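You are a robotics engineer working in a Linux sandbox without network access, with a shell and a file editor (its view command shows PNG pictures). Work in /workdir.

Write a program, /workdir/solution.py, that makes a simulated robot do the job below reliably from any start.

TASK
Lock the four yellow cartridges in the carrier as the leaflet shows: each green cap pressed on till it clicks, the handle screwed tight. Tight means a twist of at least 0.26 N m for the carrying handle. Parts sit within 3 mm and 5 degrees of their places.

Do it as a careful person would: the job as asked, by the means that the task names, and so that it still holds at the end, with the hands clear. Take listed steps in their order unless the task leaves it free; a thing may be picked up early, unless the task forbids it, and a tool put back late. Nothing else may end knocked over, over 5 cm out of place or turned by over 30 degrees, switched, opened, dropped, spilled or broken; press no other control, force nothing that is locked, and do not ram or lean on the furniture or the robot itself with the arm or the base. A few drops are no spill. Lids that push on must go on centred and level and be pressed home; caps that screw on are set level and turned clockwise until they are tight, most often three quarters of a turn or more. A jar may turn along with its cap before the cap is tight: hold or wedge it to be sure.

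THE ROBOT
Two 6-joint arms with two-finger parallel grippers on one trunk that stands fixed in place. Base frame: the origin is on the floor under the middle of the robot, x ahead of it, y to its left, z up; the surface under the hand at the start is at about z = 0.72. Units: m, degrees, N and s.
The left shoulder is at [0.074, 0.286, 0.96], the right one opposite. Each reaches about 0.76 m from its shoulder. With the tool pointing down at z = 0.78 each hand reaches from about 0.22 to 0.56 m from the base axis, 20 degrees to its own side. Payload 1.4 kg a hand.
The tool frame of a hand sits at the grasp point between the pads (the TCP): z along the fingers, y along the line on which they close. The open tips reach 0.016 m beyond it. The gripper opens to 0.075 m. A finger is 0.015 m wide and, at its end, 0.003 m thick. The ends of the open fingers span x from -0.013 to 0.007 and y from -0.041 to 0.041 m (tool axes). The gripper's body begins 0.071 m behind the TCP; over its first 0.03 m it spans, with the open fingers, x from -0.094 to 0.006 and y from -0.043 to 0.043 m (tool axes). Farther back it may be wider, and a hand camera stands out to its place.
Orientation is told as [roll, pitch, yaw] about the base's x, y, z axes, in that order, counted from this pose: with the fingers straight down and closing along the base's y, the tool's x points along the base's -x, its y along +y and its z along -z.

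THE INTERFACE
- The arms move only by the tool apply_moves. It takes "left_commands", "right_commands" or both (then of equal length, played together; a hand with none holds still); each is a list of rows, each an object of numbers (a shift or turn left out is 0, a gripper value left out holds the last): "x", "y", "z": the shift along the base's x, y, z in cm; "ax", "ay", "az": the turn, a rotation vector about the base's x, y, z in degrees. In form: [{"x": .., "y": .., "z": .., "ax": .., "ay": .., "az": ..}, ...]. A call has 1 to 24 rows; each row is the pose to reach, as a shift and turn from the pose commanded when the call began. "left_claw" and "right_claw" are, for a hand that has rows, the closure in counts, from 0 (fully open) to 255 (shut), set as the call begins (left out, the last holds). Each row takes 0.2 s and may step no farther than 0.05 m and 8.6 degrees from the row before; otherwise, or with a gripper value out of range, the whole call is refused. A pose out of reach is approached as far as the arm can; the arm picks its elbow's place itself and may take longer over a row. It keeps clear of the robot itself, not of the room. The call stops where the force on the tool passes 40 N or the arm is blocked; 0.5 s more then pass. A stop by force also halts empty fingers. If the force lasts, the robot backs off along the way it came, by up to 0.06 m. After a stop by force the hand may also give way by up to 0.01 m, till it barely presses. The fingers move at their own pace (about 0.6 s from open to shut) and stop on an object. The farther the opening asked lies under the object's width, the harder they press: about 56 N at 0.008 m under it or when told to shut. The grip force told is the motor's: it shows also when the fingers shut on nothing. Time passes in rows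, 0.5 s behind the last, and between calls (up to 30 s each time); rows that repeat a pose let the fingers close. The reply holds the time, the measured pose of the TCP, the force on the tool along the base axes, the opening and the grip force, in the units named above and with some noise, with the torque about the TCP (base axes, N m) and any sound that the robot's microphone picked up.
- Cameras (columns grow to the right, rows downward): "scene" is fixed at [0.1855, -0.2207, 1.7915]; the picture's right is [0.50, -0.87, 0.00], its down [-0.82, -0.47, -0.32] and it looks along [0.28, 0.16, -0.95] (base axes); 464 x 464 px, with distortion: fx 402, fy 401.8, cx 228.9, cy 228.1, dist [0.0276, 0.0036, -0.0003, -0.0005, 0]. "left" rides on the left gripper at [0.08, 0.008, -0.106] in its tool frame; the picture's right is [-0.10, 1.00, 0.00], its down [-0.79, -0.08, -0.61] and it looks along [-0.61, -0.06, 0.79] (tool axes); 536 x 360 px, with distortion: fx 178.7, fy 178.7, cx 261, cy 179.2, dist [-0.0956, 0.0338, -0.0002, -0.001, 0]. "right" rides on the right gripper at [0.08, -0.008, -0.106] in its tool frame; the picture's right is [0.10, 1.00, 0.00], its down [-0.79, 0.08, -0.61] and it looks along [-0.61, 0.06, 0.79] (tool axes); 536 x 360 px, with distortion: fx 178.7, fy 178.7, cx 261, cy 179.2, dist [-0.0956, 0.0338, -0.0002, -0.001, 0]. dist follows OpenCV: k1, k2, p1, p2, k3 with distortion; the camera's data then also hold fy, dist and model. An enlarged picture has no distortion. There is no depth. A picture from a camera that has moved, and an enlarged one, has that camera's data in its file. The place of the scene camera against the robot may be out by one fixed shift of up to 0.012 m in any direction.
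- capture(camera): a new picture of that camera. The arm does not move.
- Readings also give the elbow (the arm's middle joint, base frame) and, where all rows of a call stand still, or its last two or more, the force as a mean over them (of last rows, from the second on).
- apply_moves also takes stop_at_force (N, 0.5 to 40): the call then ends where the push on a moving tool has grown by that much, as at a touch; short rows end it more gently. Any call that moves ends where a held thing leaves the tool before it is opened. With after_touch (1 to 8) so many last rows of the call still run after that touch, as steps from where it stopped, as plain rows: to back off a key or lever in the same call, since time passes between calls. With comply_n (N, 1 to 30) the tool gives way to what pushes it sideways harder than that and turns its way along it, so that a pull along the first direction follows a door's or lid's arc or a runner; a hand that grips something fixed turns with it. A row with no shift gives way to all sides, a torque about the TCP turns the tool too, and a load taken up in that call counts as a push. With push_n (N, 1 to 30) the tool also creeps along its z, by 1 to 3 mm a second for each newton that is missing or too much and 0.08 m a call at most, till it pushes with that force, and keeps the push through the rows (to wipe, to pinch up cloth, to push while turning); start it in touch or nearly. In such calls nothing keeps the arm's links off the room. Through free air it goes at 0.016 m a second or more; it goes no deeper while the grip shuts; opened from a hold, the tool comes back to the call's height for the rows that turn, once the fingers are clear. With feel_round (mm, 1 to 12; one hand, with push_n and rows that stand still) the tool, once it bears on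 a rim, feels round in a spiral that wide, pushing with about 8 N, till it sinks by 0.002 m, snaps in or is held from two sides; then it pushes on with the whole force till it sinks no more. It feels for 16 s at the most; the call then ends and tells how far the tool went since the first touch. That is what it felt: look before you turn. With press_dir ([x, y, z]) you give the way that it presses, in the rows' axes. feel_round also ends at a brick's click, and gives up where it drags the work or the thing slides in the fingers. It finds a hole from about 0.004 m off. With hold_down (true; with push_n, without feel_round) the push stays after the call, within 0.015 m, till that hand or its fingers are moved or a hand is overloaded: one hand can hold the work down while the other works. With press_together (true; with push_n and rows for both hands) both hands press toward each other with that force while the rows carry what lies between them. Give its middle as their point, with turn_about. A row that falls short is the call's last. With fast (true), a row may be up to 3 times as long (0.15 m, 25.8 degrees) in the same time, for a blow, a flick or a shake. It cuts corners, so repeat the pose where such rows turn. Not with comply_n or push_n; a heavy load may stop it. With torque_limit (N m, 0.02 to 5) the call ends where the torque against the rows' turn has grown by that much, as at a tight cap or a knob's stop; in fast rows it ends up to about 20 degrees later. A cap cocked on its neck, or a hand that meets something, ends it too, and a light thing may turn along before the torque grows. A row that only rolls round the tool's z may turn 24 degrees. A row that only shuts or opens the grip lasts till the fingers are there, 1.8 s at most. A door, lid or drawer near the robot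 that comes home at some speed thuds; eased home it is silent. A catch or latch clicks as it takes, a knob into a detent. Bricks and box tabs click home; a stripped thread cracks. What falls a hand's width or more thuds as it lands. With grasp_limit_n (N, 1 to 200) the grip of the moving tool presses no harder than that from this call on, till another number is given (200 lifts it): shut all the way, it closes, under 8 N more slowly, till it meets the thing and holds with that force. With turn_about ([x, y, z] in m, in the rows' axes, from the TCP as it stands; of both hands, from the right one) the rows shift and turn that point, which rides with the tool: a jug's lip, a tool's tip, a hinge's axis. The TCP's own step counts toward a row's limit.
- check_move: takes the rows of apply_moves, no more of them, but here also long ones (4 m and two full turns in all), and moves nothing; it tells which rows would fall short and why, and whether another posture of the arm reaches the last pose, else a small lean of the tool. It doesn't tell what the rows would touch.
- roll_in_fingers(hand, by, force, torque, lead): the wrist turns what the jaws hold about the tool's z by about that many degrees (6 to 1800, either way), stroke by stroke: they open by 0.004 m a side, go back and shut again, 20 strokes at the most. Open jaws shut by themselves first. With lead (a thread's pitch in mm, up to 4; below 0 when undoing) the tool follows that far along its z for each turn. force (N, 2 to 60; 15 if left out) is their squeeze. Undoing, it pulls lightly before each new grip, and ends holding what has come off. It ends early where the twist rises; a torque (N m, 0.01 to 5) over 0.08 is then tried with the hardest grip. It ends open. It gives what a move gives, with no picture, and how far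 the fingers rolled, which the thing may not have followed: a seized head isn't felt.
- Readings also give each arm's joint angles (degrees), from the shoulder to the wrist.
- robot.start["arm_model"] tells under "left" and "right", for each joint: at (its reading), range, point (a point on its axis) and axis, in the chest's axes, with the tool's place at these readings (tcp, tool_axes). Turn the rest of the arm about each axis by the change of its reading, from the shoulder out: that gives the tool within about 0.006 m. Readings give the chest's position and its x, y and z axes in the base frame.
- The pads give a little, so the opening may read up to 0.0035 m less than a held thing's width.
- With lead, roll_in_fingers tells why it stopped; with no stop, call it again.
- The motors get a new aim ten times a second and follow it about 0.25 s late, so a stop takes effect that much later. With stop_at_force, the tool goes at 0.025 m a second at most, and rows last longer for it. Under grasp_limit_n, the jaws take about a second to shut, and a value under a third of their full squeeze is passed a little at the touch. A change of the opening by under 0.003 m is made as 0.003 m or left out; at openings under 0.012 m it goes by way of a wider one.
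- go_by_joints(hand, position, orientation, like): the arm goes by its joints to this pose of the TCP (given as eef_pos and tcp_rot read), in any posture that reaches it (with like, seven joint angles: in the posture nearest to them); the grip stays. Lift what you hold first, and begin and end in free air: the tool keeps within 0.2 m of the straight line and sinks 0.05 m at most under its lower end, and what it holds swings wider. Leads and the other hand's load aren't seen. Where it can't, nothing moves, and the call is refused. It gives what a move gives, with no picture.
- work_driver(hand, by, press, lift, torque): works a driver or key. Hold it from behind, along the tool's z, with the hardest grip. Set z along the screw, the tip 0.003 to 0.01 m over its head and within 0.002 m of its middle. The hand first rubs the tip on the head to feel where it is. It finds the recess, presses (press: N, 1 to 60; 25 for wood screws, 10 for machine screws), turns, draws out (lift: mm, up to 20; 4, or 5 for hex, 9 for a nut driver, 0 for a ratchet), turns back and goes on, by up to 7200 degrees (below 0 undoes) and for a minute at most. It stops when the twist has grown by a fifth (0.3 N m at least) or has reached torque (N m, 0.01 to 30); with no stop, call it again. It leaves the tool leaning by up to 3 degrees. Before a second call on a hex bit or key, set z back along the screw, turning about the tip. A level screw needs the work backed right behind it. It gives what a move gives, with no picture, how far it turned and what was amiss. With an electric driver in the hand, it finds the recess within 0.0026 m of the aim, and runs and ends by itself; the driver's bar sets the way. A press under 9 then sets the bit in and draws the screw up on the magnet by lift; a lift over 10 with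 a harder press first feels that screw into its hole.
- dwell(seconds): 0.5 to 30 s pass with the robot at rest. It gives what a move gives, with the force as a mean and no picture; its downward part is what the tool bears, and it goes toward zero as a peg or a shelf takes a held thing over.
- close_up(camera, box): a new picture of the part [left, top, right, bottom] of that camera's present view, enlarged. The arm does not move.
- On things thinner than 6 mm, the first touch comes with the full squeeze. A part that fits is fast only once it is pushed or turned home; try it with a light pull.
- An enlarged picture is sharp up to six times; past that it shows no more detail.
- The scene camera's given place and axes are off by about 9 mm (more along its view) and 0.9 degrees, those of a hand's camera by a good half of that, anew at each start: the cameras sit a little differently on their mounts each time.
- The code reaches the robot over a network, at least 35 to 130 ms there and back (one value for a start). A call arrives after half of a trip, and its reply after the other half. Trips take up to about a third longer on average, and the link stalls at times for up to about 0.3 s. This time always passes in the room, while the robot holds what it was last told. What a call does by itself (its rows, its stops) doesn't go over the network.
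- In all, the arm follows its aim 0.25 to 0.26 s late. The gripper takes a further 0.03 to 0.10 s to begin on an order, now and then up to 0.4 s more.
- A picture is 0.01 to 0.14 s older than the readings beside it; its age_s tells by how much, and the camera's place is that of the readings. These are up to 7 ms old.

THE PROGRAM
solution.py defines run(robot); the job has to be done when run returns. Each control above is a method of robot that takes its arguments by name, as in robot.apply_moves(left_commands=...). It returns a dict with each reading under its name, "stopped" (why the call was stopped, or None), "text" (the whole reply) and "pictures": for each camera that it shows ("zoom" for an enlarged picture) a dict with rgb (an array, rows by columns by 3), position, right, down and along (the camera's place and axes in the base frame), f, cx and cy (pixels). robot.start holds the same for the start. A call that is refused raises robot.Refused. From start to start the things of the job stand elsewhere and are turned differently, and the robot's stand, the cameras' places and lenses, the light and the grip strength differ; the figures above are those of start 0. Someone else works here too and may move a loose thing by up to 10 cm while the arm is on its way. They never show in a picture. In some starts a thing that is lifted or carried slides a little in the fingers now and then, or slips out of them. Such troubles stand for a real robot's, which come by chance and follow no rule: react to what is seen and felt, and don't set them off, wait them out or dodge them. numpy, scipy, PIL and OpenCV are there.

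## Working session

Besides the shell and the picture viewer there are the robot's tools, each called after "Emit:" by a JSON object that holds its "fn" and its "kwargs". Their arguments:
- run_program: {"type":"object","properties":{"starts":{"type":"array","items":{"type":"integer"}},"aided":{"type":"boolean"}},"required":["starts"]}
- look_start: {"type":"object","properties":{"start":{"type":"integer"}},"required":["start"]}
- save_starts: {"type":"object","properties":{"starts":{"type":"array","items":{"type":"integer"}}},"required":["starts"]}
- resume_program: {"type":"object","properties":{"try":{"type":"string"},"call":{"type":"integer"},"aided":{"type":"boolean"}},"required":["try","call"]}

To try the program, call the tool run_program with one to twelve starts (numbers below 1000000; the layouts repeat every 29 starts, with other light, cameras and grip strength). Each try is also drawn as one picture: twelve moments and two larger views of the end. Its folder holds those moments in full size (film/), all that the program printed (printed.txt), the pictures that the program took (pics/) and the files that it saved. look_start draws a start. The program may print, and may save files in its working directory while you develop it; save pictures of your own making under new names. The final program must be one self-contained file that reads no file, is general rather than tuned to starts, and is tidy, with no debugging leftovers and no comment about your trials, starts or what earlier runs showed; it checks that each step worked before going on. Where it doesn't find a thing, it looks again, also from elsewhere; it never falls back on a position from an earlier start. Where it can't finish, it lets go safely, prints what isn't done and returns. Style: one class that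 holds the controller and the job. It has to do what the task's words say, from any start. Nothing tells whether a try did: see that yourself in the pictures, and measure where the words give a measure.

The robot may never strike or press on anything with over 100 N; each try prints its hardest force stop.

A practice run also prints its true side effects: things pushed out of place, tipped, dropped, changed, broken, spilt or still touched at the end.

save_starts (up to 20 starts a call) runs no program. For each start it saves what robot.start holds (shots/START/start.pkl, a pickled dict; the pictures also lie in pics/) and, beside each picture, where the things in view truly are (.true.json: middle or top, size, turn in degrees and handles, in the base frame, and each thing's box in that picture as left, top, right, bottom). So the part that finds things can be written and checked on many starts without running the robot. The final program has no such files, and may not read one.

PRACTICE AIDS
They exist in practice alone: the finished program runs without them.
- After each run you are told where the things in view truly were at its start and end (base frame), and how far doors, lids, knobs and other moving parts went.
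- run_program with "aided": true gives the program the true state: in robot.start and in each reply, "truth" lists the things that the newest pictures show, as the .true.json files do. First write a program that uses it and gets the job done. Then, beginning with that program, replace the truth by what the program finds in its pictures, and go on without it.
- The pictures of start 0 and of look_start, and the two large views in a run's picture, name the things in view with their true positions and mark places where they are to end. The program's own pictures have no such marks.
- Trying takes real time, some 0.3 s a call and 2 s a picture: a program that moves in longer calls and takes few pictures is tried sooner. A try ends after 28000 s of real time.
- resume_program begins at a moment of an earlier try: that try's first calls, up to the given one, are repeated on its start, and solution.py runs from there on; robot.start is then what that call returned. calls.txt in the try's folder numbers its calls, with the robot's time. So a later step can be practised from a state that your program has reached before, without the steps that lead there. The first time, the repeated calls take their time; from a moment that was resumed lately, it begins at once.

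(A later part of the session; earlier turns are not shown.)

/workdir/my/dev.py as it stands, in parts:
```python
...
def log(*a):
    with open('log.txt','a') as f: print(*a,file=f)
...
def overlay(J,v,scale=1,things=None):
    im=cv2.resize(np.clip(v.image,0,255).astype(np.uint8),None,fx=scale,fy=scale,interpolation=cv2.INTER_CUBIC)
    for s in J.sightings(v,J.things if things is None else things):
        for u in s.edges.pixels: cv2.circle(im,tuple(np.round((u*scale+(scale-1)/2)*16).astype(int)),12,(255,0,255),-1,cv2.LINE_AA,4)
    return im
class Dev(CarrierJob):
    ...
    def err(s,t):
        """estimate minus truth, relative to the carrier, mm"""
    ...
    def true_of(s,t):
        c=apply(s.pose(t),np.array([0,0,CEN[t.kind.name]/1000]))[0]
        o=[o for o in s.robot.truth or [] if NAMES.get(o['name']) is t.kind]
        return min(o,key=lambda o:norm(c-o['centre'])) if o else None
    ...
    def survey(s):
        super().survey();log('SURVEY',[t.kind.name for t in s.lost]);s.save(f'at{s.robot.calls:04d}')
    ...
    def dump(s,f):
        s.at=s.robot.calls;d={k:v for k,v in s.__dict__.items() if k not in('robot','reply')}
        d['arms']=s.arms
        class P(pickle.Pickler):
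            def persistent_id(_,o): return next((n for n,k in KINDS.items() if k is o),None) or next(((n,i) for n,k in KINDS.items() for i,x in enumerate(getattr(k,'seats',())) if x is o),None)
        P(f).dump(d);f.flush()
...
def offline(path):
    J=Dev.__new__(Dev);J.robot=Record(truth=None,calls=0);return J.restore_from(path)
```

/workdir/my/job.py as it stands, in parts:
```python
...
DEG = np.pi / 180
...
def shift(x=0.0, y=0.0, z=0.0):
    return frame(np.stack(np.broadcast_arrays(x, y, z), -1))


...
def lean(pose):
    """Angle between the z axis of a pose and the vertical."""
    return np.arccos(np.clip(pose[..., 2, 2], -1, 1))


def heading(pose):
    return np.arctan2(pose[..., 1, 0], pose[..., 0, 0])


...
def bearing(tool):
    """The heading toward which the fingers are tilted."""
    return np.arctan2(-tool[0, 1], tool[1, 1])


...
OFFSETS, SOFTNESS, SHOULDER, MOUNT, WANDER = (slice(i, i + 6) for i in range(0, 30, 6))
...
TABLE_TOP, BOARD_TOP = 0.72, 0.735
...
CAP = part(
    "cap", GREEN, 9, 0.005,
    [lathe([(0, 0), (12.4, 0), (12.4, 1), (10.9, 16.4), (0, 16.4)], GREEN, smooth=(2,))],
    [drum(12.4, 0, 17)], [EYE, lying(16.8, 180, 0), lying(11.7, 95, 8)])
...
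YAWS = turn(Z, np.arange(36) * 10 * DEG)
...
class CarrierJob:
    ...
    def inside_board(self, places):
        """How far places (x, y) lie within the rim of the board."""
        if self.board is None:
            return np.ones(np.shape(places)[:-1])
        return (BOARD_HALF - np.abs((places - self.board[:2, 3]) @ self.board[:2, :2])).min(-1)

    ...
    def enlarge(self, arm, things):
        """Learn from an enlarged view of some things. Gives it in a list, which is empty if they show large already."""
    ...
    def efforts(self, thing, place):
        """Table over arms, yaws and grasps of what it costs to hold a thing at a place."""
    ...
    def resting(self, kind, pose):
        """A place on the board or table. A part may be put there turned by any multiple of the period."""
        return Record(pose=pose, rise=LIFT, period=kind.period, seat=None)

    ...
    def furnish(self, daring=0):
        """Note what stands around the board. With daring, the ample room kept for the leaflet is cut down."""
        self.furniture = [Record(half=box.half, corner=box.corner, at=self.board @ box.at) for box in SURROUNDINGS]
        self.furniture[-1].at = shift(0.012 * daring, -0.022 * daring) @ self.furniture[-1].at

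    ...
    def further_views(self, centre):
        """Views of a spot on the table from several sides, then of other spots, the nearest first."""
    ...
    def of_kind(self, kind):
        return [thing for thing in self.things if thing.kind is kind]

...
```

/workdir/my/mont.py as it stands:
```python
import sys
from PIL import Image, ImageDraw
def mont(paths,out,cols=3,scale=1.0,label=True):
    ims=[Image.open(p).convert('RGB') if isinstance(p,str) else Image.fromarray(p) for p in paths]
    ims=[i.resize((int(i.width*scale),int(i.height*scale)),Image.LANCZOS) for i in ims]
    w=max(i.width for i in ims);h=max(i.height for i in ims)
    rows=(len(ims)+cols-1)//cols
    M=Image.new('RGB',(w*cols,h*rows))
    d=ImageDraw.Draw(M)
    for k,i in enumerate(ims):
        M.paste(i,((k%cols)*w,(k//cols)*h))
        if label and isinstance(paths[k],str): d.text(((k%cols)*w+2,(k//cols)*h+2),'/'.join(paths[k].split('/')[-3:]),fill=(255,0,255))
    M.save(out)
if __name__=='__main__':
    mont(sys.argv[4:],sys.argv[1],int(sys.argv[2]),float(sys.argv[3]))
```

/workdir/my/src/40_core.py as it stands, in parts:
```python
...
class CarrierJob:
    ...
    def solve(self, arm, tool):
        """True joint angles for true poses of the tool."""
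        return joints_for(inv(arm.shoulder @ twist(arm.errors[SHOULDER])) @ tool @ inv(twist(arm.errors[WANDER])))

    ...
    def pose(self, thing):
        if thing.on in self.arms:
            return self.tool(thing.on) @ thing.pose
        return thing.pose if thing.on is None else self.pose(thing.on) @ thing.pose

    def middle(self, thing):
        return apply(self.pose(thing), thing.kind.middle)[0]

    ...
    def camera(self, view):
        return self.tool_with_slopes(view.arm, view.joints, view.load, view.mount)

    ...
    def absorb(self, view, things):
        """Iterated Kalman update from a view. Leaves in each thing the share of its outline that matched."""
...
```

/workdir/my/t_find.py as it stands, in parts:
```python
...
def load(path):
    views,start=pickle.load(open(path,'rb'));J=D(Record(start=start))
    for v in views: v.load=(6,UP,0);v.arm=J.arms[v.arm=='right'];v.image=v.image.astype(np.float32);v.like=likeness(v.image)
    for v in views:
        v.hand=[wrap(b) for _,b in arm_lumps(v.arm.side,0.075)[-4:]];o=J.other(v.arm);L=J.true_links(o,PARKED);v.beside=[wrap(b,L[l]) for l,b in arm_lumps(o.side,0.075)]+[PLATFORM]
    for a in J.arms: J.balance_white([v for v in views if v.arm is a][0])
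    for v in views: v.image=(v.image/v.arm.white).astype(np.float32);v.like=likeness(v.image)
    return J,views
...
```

```bash
cd /workdir/my; cat dry.py | head -100; cat run_all.py; cat sl.sh
```

```text
"""kinematic dry run of the planning logic"""
from dev import *
import dev,json,glob
dev.log=lambda *a:None
def layout(n):
    T={}
    for f in glob.glob(f'/workdir/shots/{n}/pics/*.true.json'):
        for o in json.load(open(f))['things']: T[(o['name'],tuple(o['centre']))]=o
    out=[]
    for o in T.values():
        k=NAMES.get(o['name'])
        if k is None: continue
        tilt,yaw=o['tilt'],o['yaw']
        if k is CARTRIDGE and tilt>45 and np.sin(yaw*DEG)<0: yaw+=180
        out.append((k,frame(o['centre'])@turn(Z,(yaw if k not in(CARRIER,YOKE) else 0)*DEG)@turn(X,tilt*DEG)@shift(z=-CEN[k.name]*MM)))
    return out
class Dry(CarrierJob):
    def __init__(s,things,seed=0):
        st={'chest position':[0,0,0.96]}
        for n in SIDES: st.update({n+'_tcp_rot':[0,0,0],n+'_eef_pos':[0.3,0.2*SIDES[n],0.97],n+'_width':0.075})
        super().__init__(Record(start=st,Refused=KeyError));s.rng=np.random.default_rng(seed);s.out=[];s.routes=[];s.mingap=1
        for a in s.arms: a.joints=PARKED.copy()
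        for k,p in things:
            t=next(t for t in s.lost if t.kind is k);s.lost.remove(t);s.things.append(t);t.pose=p
        s.board=s.carrier.pose@shift(*BOARD_MIDDLE);s.furnish()
    def send(s,arm,joints,**k):
        q=joints[-1];arm.joints=q-arm.errors[OFFSETS]-arm.errors[SOFTNESS]*weight_torques(q,LINK_MASSES+[arm.load])
    def fingers(s,arm,o): arm.opening=o or s.w-0.001
    def look(s,arm,*things):
        for t in things:
            t.match=1
            if t.kind is HANDLE and t.on is None and lean(t.pose)>115*DEG and abs(s.middle(t)[2]-0.7387)>0.003:
                t.pose=shift(*s.middle(t)[:2],BOARD_TOP)@turn(Z,np.arctan2(t.pose[1,2],t.pose[0,2])+np.pi/2)@HANDLE.rests[0]
            if t.seat is None and t.on is not s.carrier: t.pose=t.pose@twist(s.rng.normal(0,[.003]*3+[.0004]*3))
        return [None]
    def descend(s,arm,seat,within=0): s.glide(arm,s.over(arm,seat));return True
    def confirm(s,*a): s.clicked=True;return True
    def press(s,*a): s.clicked=True
    def tell_ends(s,t): t.told=True
    def weigh_ends(s,*a): pass
    def painted(s,*a): return 1,1
    def search(s): pass
    def gone(s,*a): return False
    def reconsider(s,*a,**k): pass
    def route(s,arm,goal,spread):
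        t0=time.time();r=super().route(arm,goal,spread);s.routes.append((spread,r is not None,time.time()-t0))
        if r is None and s.keep: pickle.dump((s.key,len(s.routes)),open('/tmp/fail.pkl','wb'))
        if r is None and spread<=0.01: s.out.append('NOROUTE')
        return r
    keep=False
    def screw_tight(s,h):
        arm,tilt,end=s.choose_sweep(h);s.approach(arm,h,inv(s.pose(h))@s.round_handle(h,end+s.rng.uniform(5,95)*DEG,tilt),FULL_OPENING)
        s.draw_back(arm,h,FULL_OPENING);s.tight=True;s.out.append(f'{arm.name[0]}{tilt/DEG:.0f}')
    def note(s,w,*a):
        if w=='plan':
            p=a[0];s.w=p.width;s.out.append(f"{p.thing.kind.name[:3]}:{p.arm.name[0]}{p.cost:.1f}/{180-lean(p.grasp)/DEG:.0f}"+('' if p.goal.seat is not None else f">{lean(p.goal.pose)/DEG:.0f}"))
        if w=='setback': s.out.append(f'[{sys.exc_info()[1]}]')
def flip(things):
    return [(k,frame(apply(p,k.middle)[0])@turn(Z,np.pi)@frame(-apply(p,k.middle)[0])@p if k is HANDLE else p) for k,p in things]
if __name__=='__main__':
    job.print=lambda *a:None;job.MOST_SETBACKS=2
    for n in sys.argv[1:]:
        t0=time.time();L=layout(int(n.rstrip('f')));J=Dry(flip(L) if 'f' in n else L);J.run();R=np.array(J.routes)
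        print(n,*J.out,J.undone() or 'ok',f'{time.time()-t0:.0f}s routes fail',[int((R[R[:,0]==k,1]==0).sum()) for k in (0.022,0.016,0.01)],f'{R[:,2].sum():.0f}s',flush=True)
import sys; sys.path.insert(0,'/workdir/my')
from dev import *
def run(robot):
    J=Dev(robot)
    try: J.run()
    finally: J.save('end')
#!/bin/bash
# short log
grep -E "SETBACK|!!|PLAN|PECK|ENDS|GONE|SEARCH|RECONS|tighten|rivals|SURVEY|press" /workdir/runs/$1/log.txt | grep -v "'heard': 'snap'" | sed -e 's/; the commanded pose is now the measured one//' | cut -c1-${2:-170}
```

```bash
cd /workdir/my; export OMP_NUM_THREADS=1; (timeout 400 python3 dry.py 0 7 > /tmp/d1.txt 2>&1 &) ; timeout 400 python3 dry.py 15 > /tmp/d2.txt 2>&1; sleep 20; cat /tmp/d1.txt /tmp/d2.txt; ./sl.sh 035_start15 | tail -30
```

```text
0 car:l0.5/50 car:r0.5/50 car:l0.1/30 car:l10.6/130>90 car:l3.3/70 yok:r0.9/25 cap:r1.8/15 cap:r1.9/20 cap:r2.3/30 cap:r3.0/40 han:r3.8/60 r50 ok 23s routes fail [0, 0, 0] 3s
7 car:l0.5/50 car:r0.5/50 car:l0.1/30 car:r1.1/60 yok:r0.9/25 cap:r1.8/15 cap:l1.8/20 cap:r2.0/25 cap:l2.4/30 han:l8.5/70>103 han:r2.6/80 r50 ok 22s routes fail [0, 0, 0] 3s
15 cap:r7.2/35>0 car:r0.7/60 car:l1.0/50 car:l0.1/30 car:l1.6/60 yok:r1.2/45 cap:r2.0/25 cap:l2.1/20 cap:l2.5/35 cap:l26.4/132>95 cap:l7.0/65 han:r2.6/80 l60 ok 64s routes fail [0, 0, 0] 3s
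  #327 t455 PECK aim[-0.5 -1.2] touched[ 0.4 -1.4] h1.2
   !! #339 {'stopped': 'stopped in row 9 (right hand): the arm was blocked'}
   #339 t468 press at[2.5 2.2 3. ] lean[-1.5  0.2] F[-5.8 -3.3 -1.8]
  #339 t468 PECK aim[-2.  0.] touched[-0.   1.9] h3.0
   !! #343 {'right hand out of reach, approached as far as the arm can': "row 1 (row 1: the arm can't take that pose from this posture; short by 0.0 m and 4.0 degrees)"}
#346 t477 SETBACK the cap didn't stay in its seat
#347 t477 SETBACK no cap can be seen and grasped
  #348 t477 rivals cap ['m0.34 f27 ax[0.3 0.9]', 'm0.36 f9 ax[ 0.3 -0.9]', 'm0.25 f16 ax[-0.8 -0.6]']
  #348 t477 rivals cap ['m0.32 f7 ax[-0.3  0.9]', 'm0.33 f6 ax[-0.3 -0.9]', 'm0.00 f5 ax[ 0.9 -0.5]']
#351 t515 SEARCH lost ['cap']
#354 t518 SEARCH lost ['cap']
#356 t521 SEARCH lost ['cap']
#358 t523 SEARCH lost ['cap']
#360 t527 SEARCH lost []
#360 t527 SETBACK no cap can be seen and grasped
#363 t560 SEARCH lost ['cap']
  #366 t566 rivals cap ['m0.32 f29 ax[0.3 0.9]', 'm0.24 f29 ax[-0.3 -0.9]', 'm0.39 f44 ax[-0.8  0.6]']
  #366 t566 rivals cap ['m0.12 f-41 ax[0.5 0.9]', 'm0.06 f-61 ax[-0.5 -0.9]', 'm0.32 f-52 ax[-0.6  0.8]']
  #366 t566 rivals cap ['m0.19 f9 ax[0.3 0.9]', 'm0.14 f9 ax[-0.3 -0.9]', 'm0.23 f24 ax[-0.8  0.6]']
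#366 t566 SEARCH lost ['cap']
  #369 t573 rivals cap ['m0.19 f11 ax[0.3 0.9]', 'm0.21 f30 ax[ 0.3 -0.9]', 'm0.23 f24 ax[-0.8  0.6]']
#369 t573 SEARCH lost ['cap']
  #372 t579 rivals cap ['m0.24 f20 ax[ 0.3 -0.9]', 'm0.29 f28 ax[0.3 0.9]', 'm0.24 f21 ax[-0.8 -0.6]']
  #372 t579 rivals cap ['m0.24 f20 ax[ 0.3 -0.9]', 'm0.29 f28 ax[0.3 0.9]', 'm0.24 f21 ax[-0.8 -0.6]']
  #372 t579 rivals cap ['m0.19 f-35 ax[0.3 0.9]', 'm0.14 f-32 ax[-0.3 -0.9]', 'm0.21 f-26 ax[-0.8  0.6]']
#372 t579 SEARCH lost ['cap']
#374 t583 SEARCH lost []
#374 t583 SETBACK no cap can be seen and grasped
#375 t583 SETBACK no cap can be seen and grasped
#376 t583 SETBACK no cap can be seen and grasped
```

```bash
cd /workdir/my; export OMP_NUM_THREADS=1; cat > t_c15.py <<'E'
from dev import *
import glob
fs=sorted(glob.glob('/workdir/runs/035_start15/at*.pkl'));print([f[-10:] for f in fs])
for f in (fs[0],fs[-1]):
    J=offline(f)
    print('carrier',J.carrier.pose[:3,3]*1000,heading(J.carrier.pose)/DEG)
    for t in J.of_kind(CAP):
        if t.seat is None:
            print(J.middle(t)*1000,lean(t.pose)/DEG,'inside',J.inside_board(J.middle(t)[:2])*1000)
            for d in (0,3):
                J.furnish(d)
                E=J.efforts(t,J.resting(CAP,t.pose))+CAP.costs
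                print('  daring',d,'min per arm',E.min((1,2)),'n finite',np.isfinite(E).sum((1,2)))
    print([a.errors[OFFSETS]/DEG for a in J.arms])
E
python3 t_c15.py; ls /workdir/runs/035_start15 | head -20
```

```text
['at0026.pkl', 'at0056.pkl', 'at0124.pkl', 'at0156.pkl', 'at0189.pkl', 'at0226.pkl', 'at0256.pkl', 'at0291.pkl']
carrier [481.1  13.3 734.3] -0.08852808015176743
[ 385.2 -207.5  744.3] 0.0025230499169119677 inside 89.48020798913241
  daring 0 min per arm [1.6 0.5] n finite [ 67 431]
  daring 3 min per arm [1.6 0.5] n finite [ 67 431]
[674.3  60.6 728.9] 0.018874888611066676 inside -48.0786944393283
  daring 0 min per arm [inf inf] n finite [0 0]
  daring 3 min per arm [inf inf] n finite [0 0]
[596.1 -75.2 743.5] 0.009436533680318207 inside 29.907127536464877
  daring 0 min per arm [inf 1.5] n finite [ 0 72]
  daring 3 min per arm [inf 1.5] n finite [ 0 72]
[468.  142.8 743.7] 0.02072598522428819 inside 158.28176571013609
  daring 0 min per arm [0.7 1.8] n finite [29 18]
  daring 3 min per arm [0.7 1.8] n finite [29 18]
[array([-0.2, -0.7,  1.6, -2. ,  0.4, -3. ]), array([-0. , -0.3,  2.7,  2.6, -0. , -1. ])]
carrier [480.7  12.9 734.6] 0.364118780215087
[ 385.7 -207.6  743.8] 0.01477628838401443 inside 89.9683705413213
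  daring 0 min per arm [1.7 0.6] n finite [ 63 400]
  daring 3 min per arm [1.7 0.6] n finite [ 63 400]
[673.6  60.7 729. ] 0.07621441840437745 inside -47.38731614358518
  daring 0 min per arm [inf inf] n finite [0 0]
  daring 3 min per arm [inf inf] n finite [0 0]
[array([-0.2, -0.3,  1.1, -1.6,  0.4, -2.8]), array([ 0. ,  0.1,  0.3,  4.3,  0.2, -0.4])]
at0026.pkl
at0056.pkl
at0124.pkl
at0156.pkl
at0189.pkl
at0226.pkl
at0256.pkl
at0291.pkl
calls.txt
end.pkl
film
film.png
log.pkl
log.txt
look0029.pkl
look0034.pkl
look0040.pkl
look0043.pkl
look0056.pkl
look0060.pkl
```

Emit:
{"fn": "look_start", "kwargs": {"start": 15}}

```text
time: 0.0
left_eef_pos: [0.2628, 0.4629, 0.9671]
left_tcp_rot: [0.8, 0.2, 0.0]
left_ft_force: [0.3, 0.6, -0.1]
left_wrist_torque: [-0.04, 0.0, 0.01]
left_width: 0.0751
left_grasp_force: 0.1
left_joint angles: [-33.0, 4.9, 0.0, 102.4, 72.4, 90.8, -33.0]
left_elbow: [0.0962, 0.3231, 1.223]
right_eef_pos: [0.3063, -0.1362, 0.9691]
right_tcp_rot: [0.8, -0.7, 0.0]
right_ft_force: [-0.1, -0.2, -0.7]
right_wrist_torque: [0.0, -0.01, 0.02]
right_width: 0.0751
right_grasp_force: 0.0
right_joint angles: [29.3, 12.5, 0.0, 93.1, 73.4, 89.6, 29.2]
right_elbow: [0.127, -0.2619, 1.2179]
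chest position: [0.0, 0.0001, 0.9601]
chest axes: [[1.0, -0.0004, 0.0], [0.0004, 1.0, 0.0], [0.0, 0.0, 1.0]]
pictures: runs/036_start15/pics/000_scene.png, runs/036_start15/pics/000_right.png, runs/036_start15/pics/000_left.png
```

View /workdir/runs/036_start15/pics/000_scene.png

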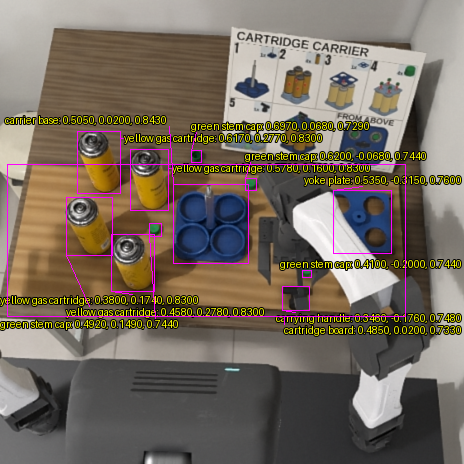

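```bash
cd /workdir; python3 - <<'E'
import json,glob
T={}
for f in glob.glob('shots/15/pics/*.true.json'):
    for o in json.load(open(f))['things']: T[(o['name'],tuple(o['centre']))]=o
for o in T.values(): print({k:v for k,v in o.items() if k!='box'})
E
grep -n "cap" runs/035_start15/log.txt | head -20; cat runs/035_start15/printed.txt | tail -20
```

```text
{'name': 'yellow gas cartridge', 'centre': [0.578, 0.16, 0.83], 'size': [0.066, 0.066, 0.191], 'yaw': -23.0, 'tilt': 0, 'foot_top_z': [0.735, 0.926]}
{'name': 'yellow gas cartridge', 'centre': [0.617, 0.277, 0.83], 'size': [0.066, 0.066, 0.191], 'yaw': -10.0, 'tilt': 0, 'foot_top_z': [0.735, 0.926]}
{'name': 'yellow gas cartridge', 'centre': [0.38, 0.174, 0.83], 'size': [0.066, 0.066, 0.191], 'yaw': 19.0, 'tilt': 0, 'foot_top_z': [0.735, 0.926]}
{'name': 'yellow gas cartridge', 'centre': [0.458, 0.278, 0.83], 'size': [0.066, 0.066, 0.191], 'yaw': -153.0, 'tilt': 0, 'foot_top_z': [0.735, 0.926]}
{'name': 'yoke plate', 'centre': [0.535, -0.315, 0.76], 'size': [0.15, 0.15, 0.026], 'yaw': -90.0, 'tilt': 0, 'foot_top_z': [0.747, 0.773]}
{'name': 'carrying handle', 'centre': [0.346, -0.176, 0.748], 'size': [0.058, 0.032, 0.049], 'yaw': 90.0, 'tilt': 103, 'foot_top_z': [0.726, 0.77]}
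{'name': 'green stem cap', 'centre': [0.41, -0.2, 0.744], 'size': [0.025, 0.025, 0.018], 'yaw': 81.0, 'tilt': 0, 'foot_top_z': [0.735, 0.753]}
{'name': 'green stem cap', 'centre': [0.62, -0.068, 0.744], 'size': [0.025, 0.025, 0.018], 'yaw': 4.0, 'tilt': 0, 'foot_top_z': [0.735, 0.753]}
{'name': 'green stem cap', 'centre': [0.492, 0.149, 0.744], 'size': [0.025, 0.025, 0.018], 'yaw': -145.0, 'tilt': 0, 'foot_top_z': [0.735, 0.753]}
{'name': 'green stem cap', 'centre': [0.697, 0.068, 0.729], 'size': [0.025, 0.025, 0.018], 'yaw': 99.0, 'tilt': 180, 'foot_top_z': [0.72, 0.738]}
{'name': 'carrier base', 'centre': [0.505, 0.02, 0.843], 'size': [0.166, 0.166, 0.216], 'yaw': -90.0, 'tilt': 0, 'foot_top_z': [0.735, 0.951]}
{'name': 'cartridge board', 'centre': [0.485, 0.02, 0.733], 'size': [0.88, 0.33, 0.027], 'yaw': -90.0, 'tilt': 0, 'foot_top_z': [0.72, 0.747]}
22:#56 t99 PLAN cap at[596.  -74.8 743.5] right cost 6.4 w23 tilt 30 -> stop[340. 160. 735.] lean 0
23:  #60 t116 look cap m1.00 p0.92 err[-0.6  0.2  0.1] true[115. -88.   0.] tilt 0.0/0 yaw 4.0
24:  #66 t121 look cap m1.00 p0.93 err[-0.5 -0.1  0.2] true[115. -88.   0.] tilt 0.0/0 yaw 4.0
26:  #71 t125 look cap m1.00 p0.94 err[-1.2 -0.1  1.1] true[110. -89.  29.] tilt 1.6/2 yaw 4.0 hand[ 7.   0.5 23.6]
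27:  #74 t131 look cap m0.73 p0.91 err[-2.2 -1.4  0.9] true[-136.  154.   41.] tilt 1.0/5 yaw 14.0 hand[ 7.3  0.6 23.6]
31:  #83 t141 look cap m1.00 p0.87 err[-1.8 -1.2  0.8] true[-138.  151.    0.] tilt 0.0/0 yaw 14.0
110:#226 t334 PLAN cap at[341.6 162.7 744.2] right cost 1.8 w23 tilt 20 -> seat[440.6 -27.2 923.6] lean 0
111:  #229 t342 look cap m1.00 p0.88 err[-1.3 -0.7  0.6] true[-138.  151.    0.] tilt 0.0/0 yaw 14.0
112:  #233 t345 look cap m1.00 p0.90 err[-1.1 -1.4  0.6] true[-138.  151.    0.] tilt 0.0/0 yaw 14.0
114:  #238 t349 look cap m1.00 p0.90 err[-0.2 -0.6 -0.1] true[-141.  149.   32.] tilt 1.2/3 yaw 14.0 hand[ 4.1  0.6 22.9]
115:  #241 t353 look cap m0.68 p0.99 err[-0.6 -0.4  1.6] true[-43. -41. 212.] tilt 0.7/2 yaw -5.0 hand[ 4.7  0.6 23. ]
121:  #256 t370 look cap m0.57 p1.00 err[0.  0.1 0.5] true[-40. -40. 189.] tilt 0.1/0 yaw -5.0
122:#256 t370 SEATED cap err[-0.1  0.1 -0. ] true[-40. -40. 189.] tilt 0.1/0 yaw -5.0
124:#256 t370 PLAN cap at[467.4 142.1 743.7] left cost 1.9 w23 tilt 20 -> seat[441.5  52.  923.5] lean 0
125:  #261 t380 look cap m1.00 p0.95 err[-0.3  0.2  0.1] true[-13. 129.   0.] tilt 0.0/0 yaw -145.0
126:  #265 t382 look cap m0.60 p0.92 err[0.4 1.5 0.1] true[-13. 129.   0.] tilt 0.0/0 yaw -145.0 BAD carrier 0.44/54/p0.92
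128:  #271 t388 look cap m0.85 p0.96 err[-0.3  0.8 -0.2] true[-13. 130.  34.] tilt 1.2/1 yaw -146.0 hand[ 5.6  0.6 23.6]
129:  #274 t392 look cap m0.65 p1.00 err[0.1 0.1 0.3] true[-39.  43. 218.] tilt 1.1/1 yaw -175.0 hand[ 5.9  0.6 23.4]
135:  #291 t411 look cap m0.34 p1.00 err[-0.5 -0.1 -0.2] true[-40.  40. 189.] tilt 0.1/0 yaw -176.0
136:#291 t411 SEATED cap err[-0.3 -0.2 -0.1] true[-40.  40. 189.] tilt 0.1/0 yaw -176.0
  File "<frozen runpy>", line 203, in _run_module_as_main
  File "<frozen runpy>", line 88, in _run_code
  File "solution.py", line 5, in run
    try: J.run()
         ~~~~~^^
  File "/workdir/my/job.py", line 1875, in run
    if not (self.attempt(self.work) or any(self.attempt(self.recover, self.work) for _ in range(MOST_SETBACKS))):
                                       ~~~^^^^^^^^^^^^^^^^^^^^^^^^^^^^^^^^^^^^^^^^^^^^^^^^^^^^^^^^^^^^^^^^^^^^^
  File "/workdir/my/job.py", line 1875, in <genexpr>
    if not (self.attempt(self.work) or any(self.attempt(self.recover, self.work) for _ in range(MOST_SETBACKS))):
                                           ~~~~~~~~~~~~^^^^^^^^^^^^^^^^^^^^^^^^^
  File "/workdir/my/job.py", line 1860, in attempt
    self.note("setback")
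    ~~~~~~~~~^^^^^^^^^^^
  File "/workdir/my/dev.py", line 85, in note
    if s.nset>s.most: raise SystemError('too many setbacks')
                      ^^^^^^^^^^^^^^^^^^^^^^^^^^^^^^^^^^^^^^
SystemError: too many setbacks
```

```bash
cd /workdir/my; export OMP_NUM_THREADS=1; cat > t_c15.py <<'E'
from dev import *
import glob
fs=sorted(glob.glob('/workdir/runs/035_start15/at*.pkl'))
for f in (fs[0],fs[-1]):
    J=offline(f)
    for t in J.of_kind(CAP):
        if t.seat is None and J.middle(t)[0]>.65:
            t.pose=shift(*J.middle(t)[:2],TABLE_TOP)@CAP.rests[1]
            for d in (0,1,2,3):
                J.furnish(d)
                E=J.efforts(t,J.resting(CAP,t.pose))+CAP.costs
                a,y,g=np.unravel_index(E.argmin(),E.shape);tool=t.pose@YAWS[y]@CAP.grasps[g]
                print('  daring',d,'min per arm',E.min((1,2)),'n finite',np.isfinite(E).sum((1,2)),180-lean(tool)/DEG,bearing(tool)/DEG,J.solve(J.arms[a],tool)/DEG)
E
python3 t_c15.py; ls /workdir/runs/035_start15/o03[5-7]*; ls /workdir/runs/035_start15/pics | tail -30; cat mo.py
```

```text
  daring 0 min per arm [inf inf] n finite [0 0] 109.99999999999999 90.00000000000001 [ -33.1  111.   -76.2 -180.7   52.   152.7]
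  daring 1 min per arm [inf inf] n finite [0 0] 109.99999999999999 90.00000000000001 [ -33.1  111.   -76.2 -180.7   52.   152.7]
  daring 2 min per arm [inf inf] n finite [0 0] 109.99999999999999 90.00000000000001 [ -33.1  111.   -76.2 -180.7   52.   152.7]
  daring 3 min per arm [inf inf] n finite [0 0] 109.99999999999999 90.00000000000001 [ -33.1  111.   -76.2 -180.7   52.   152.7]
  daring 0 min per arm [inf inf] n finite [0 0] 109.99999999999999 90.00000000000001 [ -33.   111.   -76.2 -180.6   52.1  152.8]
  daring 1 min per arm [inf inf] n finite [0 0] 109.99999999999999 90.00000000000001 [ -33.   111.   -76.2 -180.6   52.1  152.8]
  daring 2 min per arm [21.2  inf] n finite [1 0] 47.99999999999997 -29.999999999999986 [-18.2  81.7 -52.   13.7  -8.8   7.8]
  daring 3 min per arm [21.2  inf] n finite [1 0] 47.99999999999997 -29.999999999999986 [-18.2  81.7 -52.   13.7  -8.8   7.8]
/workdir/runs/035_start15/o0351.jpg
/workdir/runs/035_start15/o0354.jpg
/workdir/runs/035_start15/o0356.jpg
/workdir/runs/035_start15/o0358.jpg
/workdir/runs/035_start15/o0360.jpg
/workdir/runs/035_start15/o0361.jpg
/workdir/runs/035_start15/o0363.jpg
/workdir/runs/035_start15/o0366.jpg
/workdir/runs/035_start15/o0369.jpg
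/workdir/runs/035_start15/o0372.jpg
/workdir/runs/035_start15/o0374.jpg
/workdir/runs/035_start15/o0375.jpg
/workdir/runs/035_start15/o0376.jpg
384_right.json
384_right.png
385_right.json
385_right.png
389_left.json
389_left.png
392_left.json
392_left.png
394_left.json
394_left.png
396_left.json
396_left.png
398_left.json
398_left.png
399_left.json
399_left.png
402_left.json
402_left.png
405_right.json
405_right.png
408_left.json
408_left.png
411_right.json
411_right.png
413_right.json
413_right.png
414_right.json
414_right.png
416_right.json
416_right.png
"""mo.py RUN cols scale n n n -> a.png"""
import cv2,numpy as np,glob,sys,os
if os.path.exists('/workdir/my/a.png'): os.remove('/workdir/my/a.png')
d=glob.glob(f'/workdir/runs/{sys.argv[1]}*')[0];c=int(sys.argv[2]);k=float(sys.argv[3]);names=[int(n) for n in sys.argv[4:]]
have=[int(f[-8:-4]) for f in glob.glob(d+'/o[0-9]*.jpg')];names=[min(have,key=lambda h:abs(h-n)) for n in names]
ims=[cv2.resize(cv2.imread(f'{d}/o{n:04d}.jpg'),(int(536*k),int(360*k)),interpolation=cv2.INTER_CUBIC) for n in names]
for im,n in zip(ims,names): cv2.putText(im,str(n),(5,20),0,0.7,(0,255,255),2)
while len(ims)%c: ims.append(0*ims[0])
cv2.imwrite('/workdir/my/a.png',np.vstack([np.hstack(ims[i:i+c]) for i in range(0,len(ims),c)]))
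```

```bash
cd /workdir/my; python3 mo.py 035_start15 3 0.9 351 354 356 358 360 361 363 372 374
```

```text
(no output)
```

View /workdir/my/a.png

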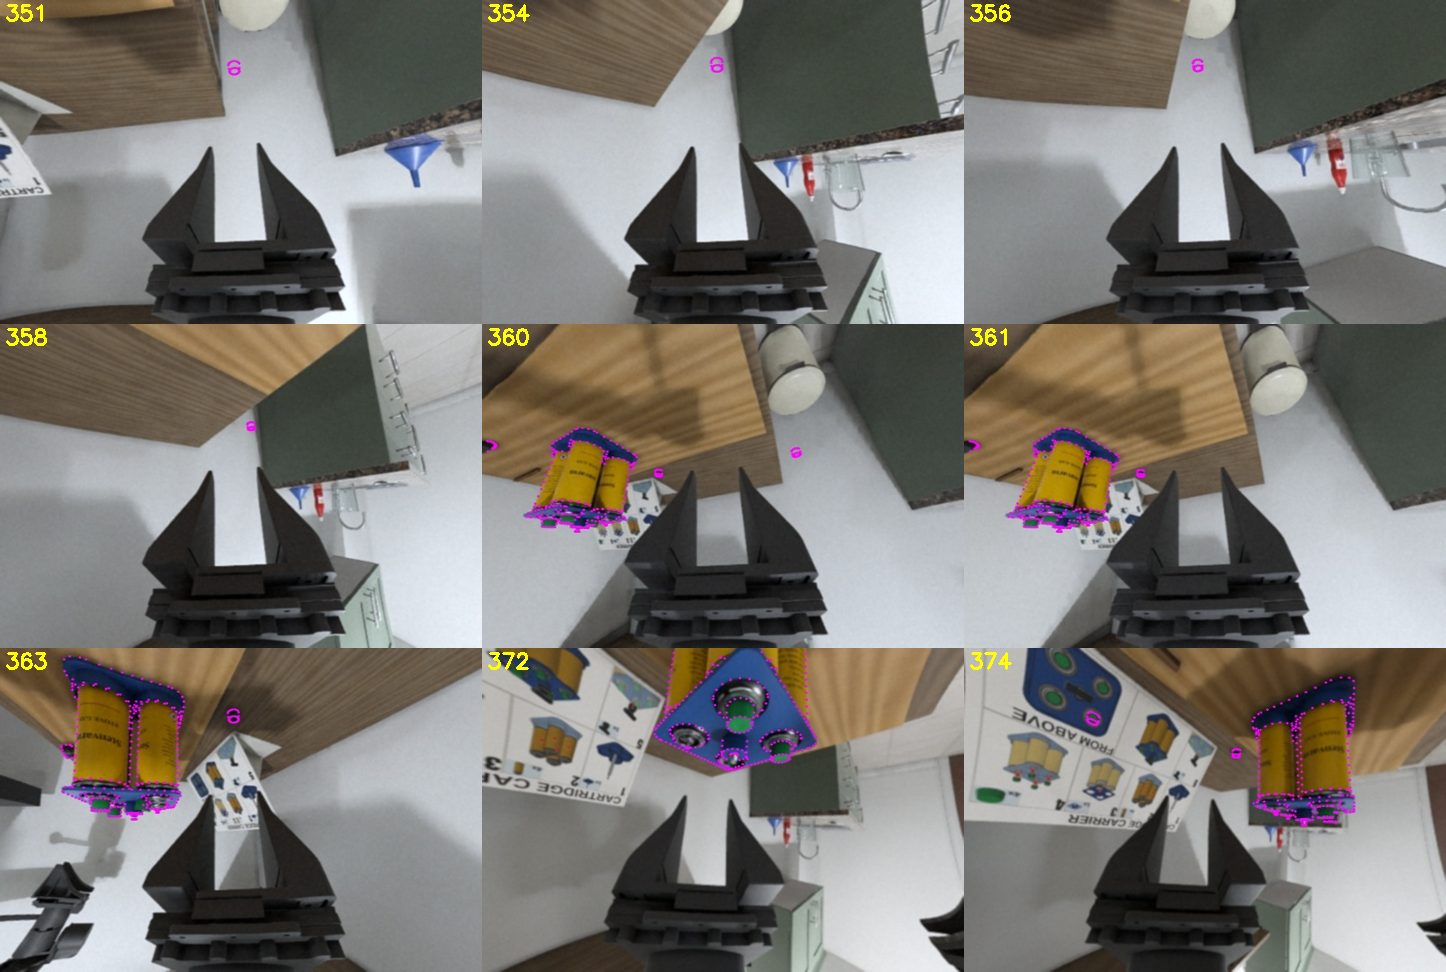

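```bash
cd /workdir; sed -n 20,34p runs/035_start15/calls.txt | cut -c1-150; cat > my/e6.py <<'E'
import sys; sys.path.insert(0,'/workdir/my')
from dev import *
def run(robot):
    J=Dev(robot);J.survey();out=[]
    for t in sorted(J.of_kind(CAP),key=lambda t:-J.middle(t)[0])[:3]:
        for view in islice(J.further_views(J.middle(t)[:2]),3):
            J.absorb(view,J.things);v=[view,*J.enlarge(view.arm,[t])][-1]
            cv2.imwrite(f'o{J.robot.calls:04d}.jpg',overlay(J,v)[...,::-1])
            out.append((inv(J.camera(v)[0])@t.pose,v.image.astype(np.float16),v.focal,v.centre,v.distortion,J.true_of(t)))
            log(J.robot.calls,J.err(t),t.match)
    pickle.dump(out,open('caps.pkl','wb'))
E
cp my/e6.py solution.py
```

```text
20 32.9 s capture
21 35.6 s apply_moves
22 35.7 s capture
23 39.8 s apply_moves
24 39.9 s capture
25 43.9 s apply_moves
26 44.0 s capture
27 59.9 s apply_moves
28 60.0 s capture
29 60.3 s close_up
30 62.0 s apply_moves
31 62.8 s apply_moves
32 63.6 s apply_moves
33 63.7 s capture
34 64.0 s close_up
```

Emit:
{"fn": "run_program", "kwargs": {"starts": [15,44], "aided": true}}

```text
start 15: the program ran to its end; ended at 105 s after 62 calls; force stops 0; side effects: none; picture: runs/037_start15/film.png
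truly, at the start (base frame, m): yellow gas cartridge middle [0.578, 0.16, 0.83], turned -23.0 degrees; yellow gas cartridge middle [0.617, 0.277, 0.83], turned -10.0 degrees; yellow gas cartridge middle [0.38, 0.174, 0.83], turned 19.0 degrees; yellow gas cartridge middle [0.458, 0.278, 0.83], turned -153.0 degrees; yoke plate middle [0.535, -0.315, 0.76], turned -90.0 degrees; carrying handle middle [0.346, -0.176, 0.748], turned 90.0 degrees; green stem cap middle [0.41, -0.2, 0.744], turned 81.0 degrees; green stem cap middle [0.62, -0.068, 0.744], turned 4.0 degrees; green stem cap middle [0.492, 0.149, 0.744], turned -145.0 degrees; green stem cap middle [0.697, 0.068, 0.729], turned 99.0 degrees; carrier base middle [0.505, 0.02, 0.843], turned -90.0 degrees; cartridge board middle [0.485, 0.02, 0.733], turned -90.0 degrees
truly, at the end (base frame, m): yellow gas cartridge middle [0.578, 0.16, 0.83], turned -23.0 degrees; yellow gas cartridge middle [0.617, 0.277, 0.83], turned -10.0 degrees; yellow gas cartridge middle [0.38, 0.174, 0.83], turned 19.0 degrees; yellow gas cartridge middle [0.458, 0.278, 0.83], turned -153.0 degrees; yoke plate middle [0.535, -0.315, 0.76], turned -90.0 degrees; carrying handle middle [0.346, -0.176, 0.748], turned 90.0 degrees; green stem cap middle [0.41, -0.2, 0.744], turned 81.0 degrees; green stem cap middle [0.62, -0.068, 0.744], turned 4.0 degrees; green stem cap middle [0.492, 0.149, 0.744], turned -145.0 degrees; green stem cap middle [0.697, 0.068, 0.729], turned 99.0 degrees; carrier base middle [0.505, 0.02, 0.843], turned -90.0 degrees; cartridge board middle [0.485, 0.02, 0.733], turned -90.0 degrees

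start 44: the program ran to its end; ended at 100 s after 62 calls; force stops 0; side effects: none; picture: runs/037_start44/film.png
truly, at the start (base frame, m): yellow gas cartridge middle [0.578, 0.16, 0.83], turned -23.0 degrees; yellow gas cartridge middle [0.617, 0.277, 0.83], turned -10.0 degrees; yellow gas cartridge middle [0.38, 0.174, 0.83], turned 19.0 degrees; yellow gas cartridge middle [0.458, 0.278, 0.83], turned -153.0 degrees; yoke plate middle [0.535, -0.315, 0.76], turned -90.0 degrees; carrying handle middle [0.346, -0.176, 0.748], turned 90.0 degrees; green stem cap middle [0.41, -0.2, 0.744], turned 81.0 degrees; green stem cap middle [0.62, -0.068, 0.744], turned 4.0 degrees; green stem cap middle [0.492, 0.149, 0.744], turned -145.0 degrees; green stem cap middle [0.697, 0.068, 0.729], turned 99.0 degrees; carrier base middle [0.505, 0.02, 0.843], turned -90.0 degrees; cartridge board middle [0.485, 0.02, 0.733], turned -90.0 degrees
truly, at the end (base frame, m): yellow gas cartridge middle [0.578, 0.16, 0.83], turned -23.0 degrees; yellow gas cartridge middle [0.617, 0.277, 0.83], turned -10.0 degrees; yellow gas cartridge middle [0.38, 0.174, 0.83], turned 19.0 degrees; yellow gas cartridge middle [0.458, 0.278, 0.83], turned -153.0 degrees; yoke plate middle [0.535, -0.315, 0.76], turned -90.0 degrees; carrying handle middle [0.346, -0.176, 0.748], turned 90.0 degrees; green stem cap middle [0.41, -0.2, 0.744], turned 81.0 degrees; green stem cap middle [0.62, -0.068, 0.744], turned 4.0 degrees; green stem cap middle [0.492, 0.149, 0.744], turned -145.0 degrees; green stem cap middle [0.697, 0.068, 0.729], turned 99.0 degrees; carrier base middle [0.505, 0.02, 0.843], turned -90.0 degrees; cartridge board middle [0.485, 0.02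, 0.733], turned -90.0 degrees
```

```bash
cd /workdir/my; cat ../runs/037_start15/log.txt ../runs/037_start44/log.txt | cut -c1-150; python3 - <<'E'
import pickle,numpy as np,cv2
ims=[]
for r in ('037_start15','037_start44'):
    for p,im,*_ in pickle.load(open(f'/workdir/runs/{r}/caps.pkl','rb')):
        im=np.clip(im.astype(np.float32)*1.3,0,255).astype(np.uint8)[:,88:448,::-1];ims.append(cv2.resize(im,(240,240)))
while len(ims)%6: ims.append(0*ims[0])
cv2.imwrite('a.png',np.vstack([np.hstack(ims[i:i+6]) for i in range(0,len(ims),6)]))
E
```

```text
  #26 t44 rivals handle ['m0.81 f1050 ax[ 1. -0.]', 'm0.52 f780 ax[-0.6  0.7]', 'm0.49 f884 ax[-0.3 -0.9]']
SURVEY []
saved at0026 cpu 8
30 err[ 1.2 -0.5  0.5] true[192.  48. -15.] tilt 0.0/180 yaw 99.0 0.391304347826087
34 err[ 1.1 -0.3  0.4] true[192.  48. -15.] tilt 0.0/180 yaw 99.0 0.6428571428571429
38 err[ 1.1 -0.3  0.4] true[192.  48. -15.] tilt 0.0/180 yaw 99.0 0.5581395348837209
42 err[ 0.2 -0.2  0.2] true[115. -88.   0.] tilt 0.0/0 yaw 4.0 0.7692307692307693
46 err[ 0.4 -0.2  0. ] true[115. -88.   0.] tilt 0.0/0 yaw 4.0 0.9777777777777777
50 err[ 0.3 -0.1  0.1] true[115. -88.   0.] tilt 0.0/0 yaw 4.0 0.9534883720930233
54 err[ 0.  -0.1  0.2] true[-13. 129.   0.] tilt 0.0/0 yaw -145.0 0.7058823529411765
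58 err[-0.1 -0.1  0.2] true[-13. 129.   0.] tilt 0.0/0 yaw -145.0 0.9607843137254902
62 err[-0.1 -0.1  0.2] true[-13. 129.   0.] tilt 0.0/0 yaw -145.0 None
  #26 t42 rivals handle ['m0.67 f1193 ax[ 1. -0.]', 'm0.41 f865 ax[-0.7  0.6]', 'm0.40 f703 ax[-0.3 -0.9]']
SURVEY []
saved at0026 cpu 7
30 err[ 1.2 -0.8  0.6] true[192.  48. -15.] tilt 0.0/180 yaw 99.0 None
34 err[ 1.3 -0.7  0.5] true[192.  48. -15.] tilt 0.0/180 yaw 99.0 0.5714285714285714
38 err[ 1.1 -0.7  0.3] true[192.  48. -15.] tilt 0.0/180 yaw 99.0 0.6190476190476191
42 err[-0.3 -0.4  0.3] true[115. -88.   0.] tilt 0.0/0 yaw 4.0 0.9803921568627451
46 err[-0.1 -0.4  0.1] true[115. -88.   0.] tilt 0.0/0 yaw 4.0 1.0
50 err[-0.1 -0.3  0.2] true[115. -88.   0.] tilt 0.0/0 yaw 4.0 0.9534883720930233
54 err[0.4 0.2 0.1] true[-13. 129.   0.] tilt 0.0/0 yaw -145.0 0.8125
58 err[0.4 0.2 0.1] true[-13. 129.   0.] tilt 0.0/0 yaw -145.0 0.9607843137254902
62 err[0.5 0.1 0.1] true[-13. 129.   0.] tilt 0.0/0 yaw -145.0 0.95
```

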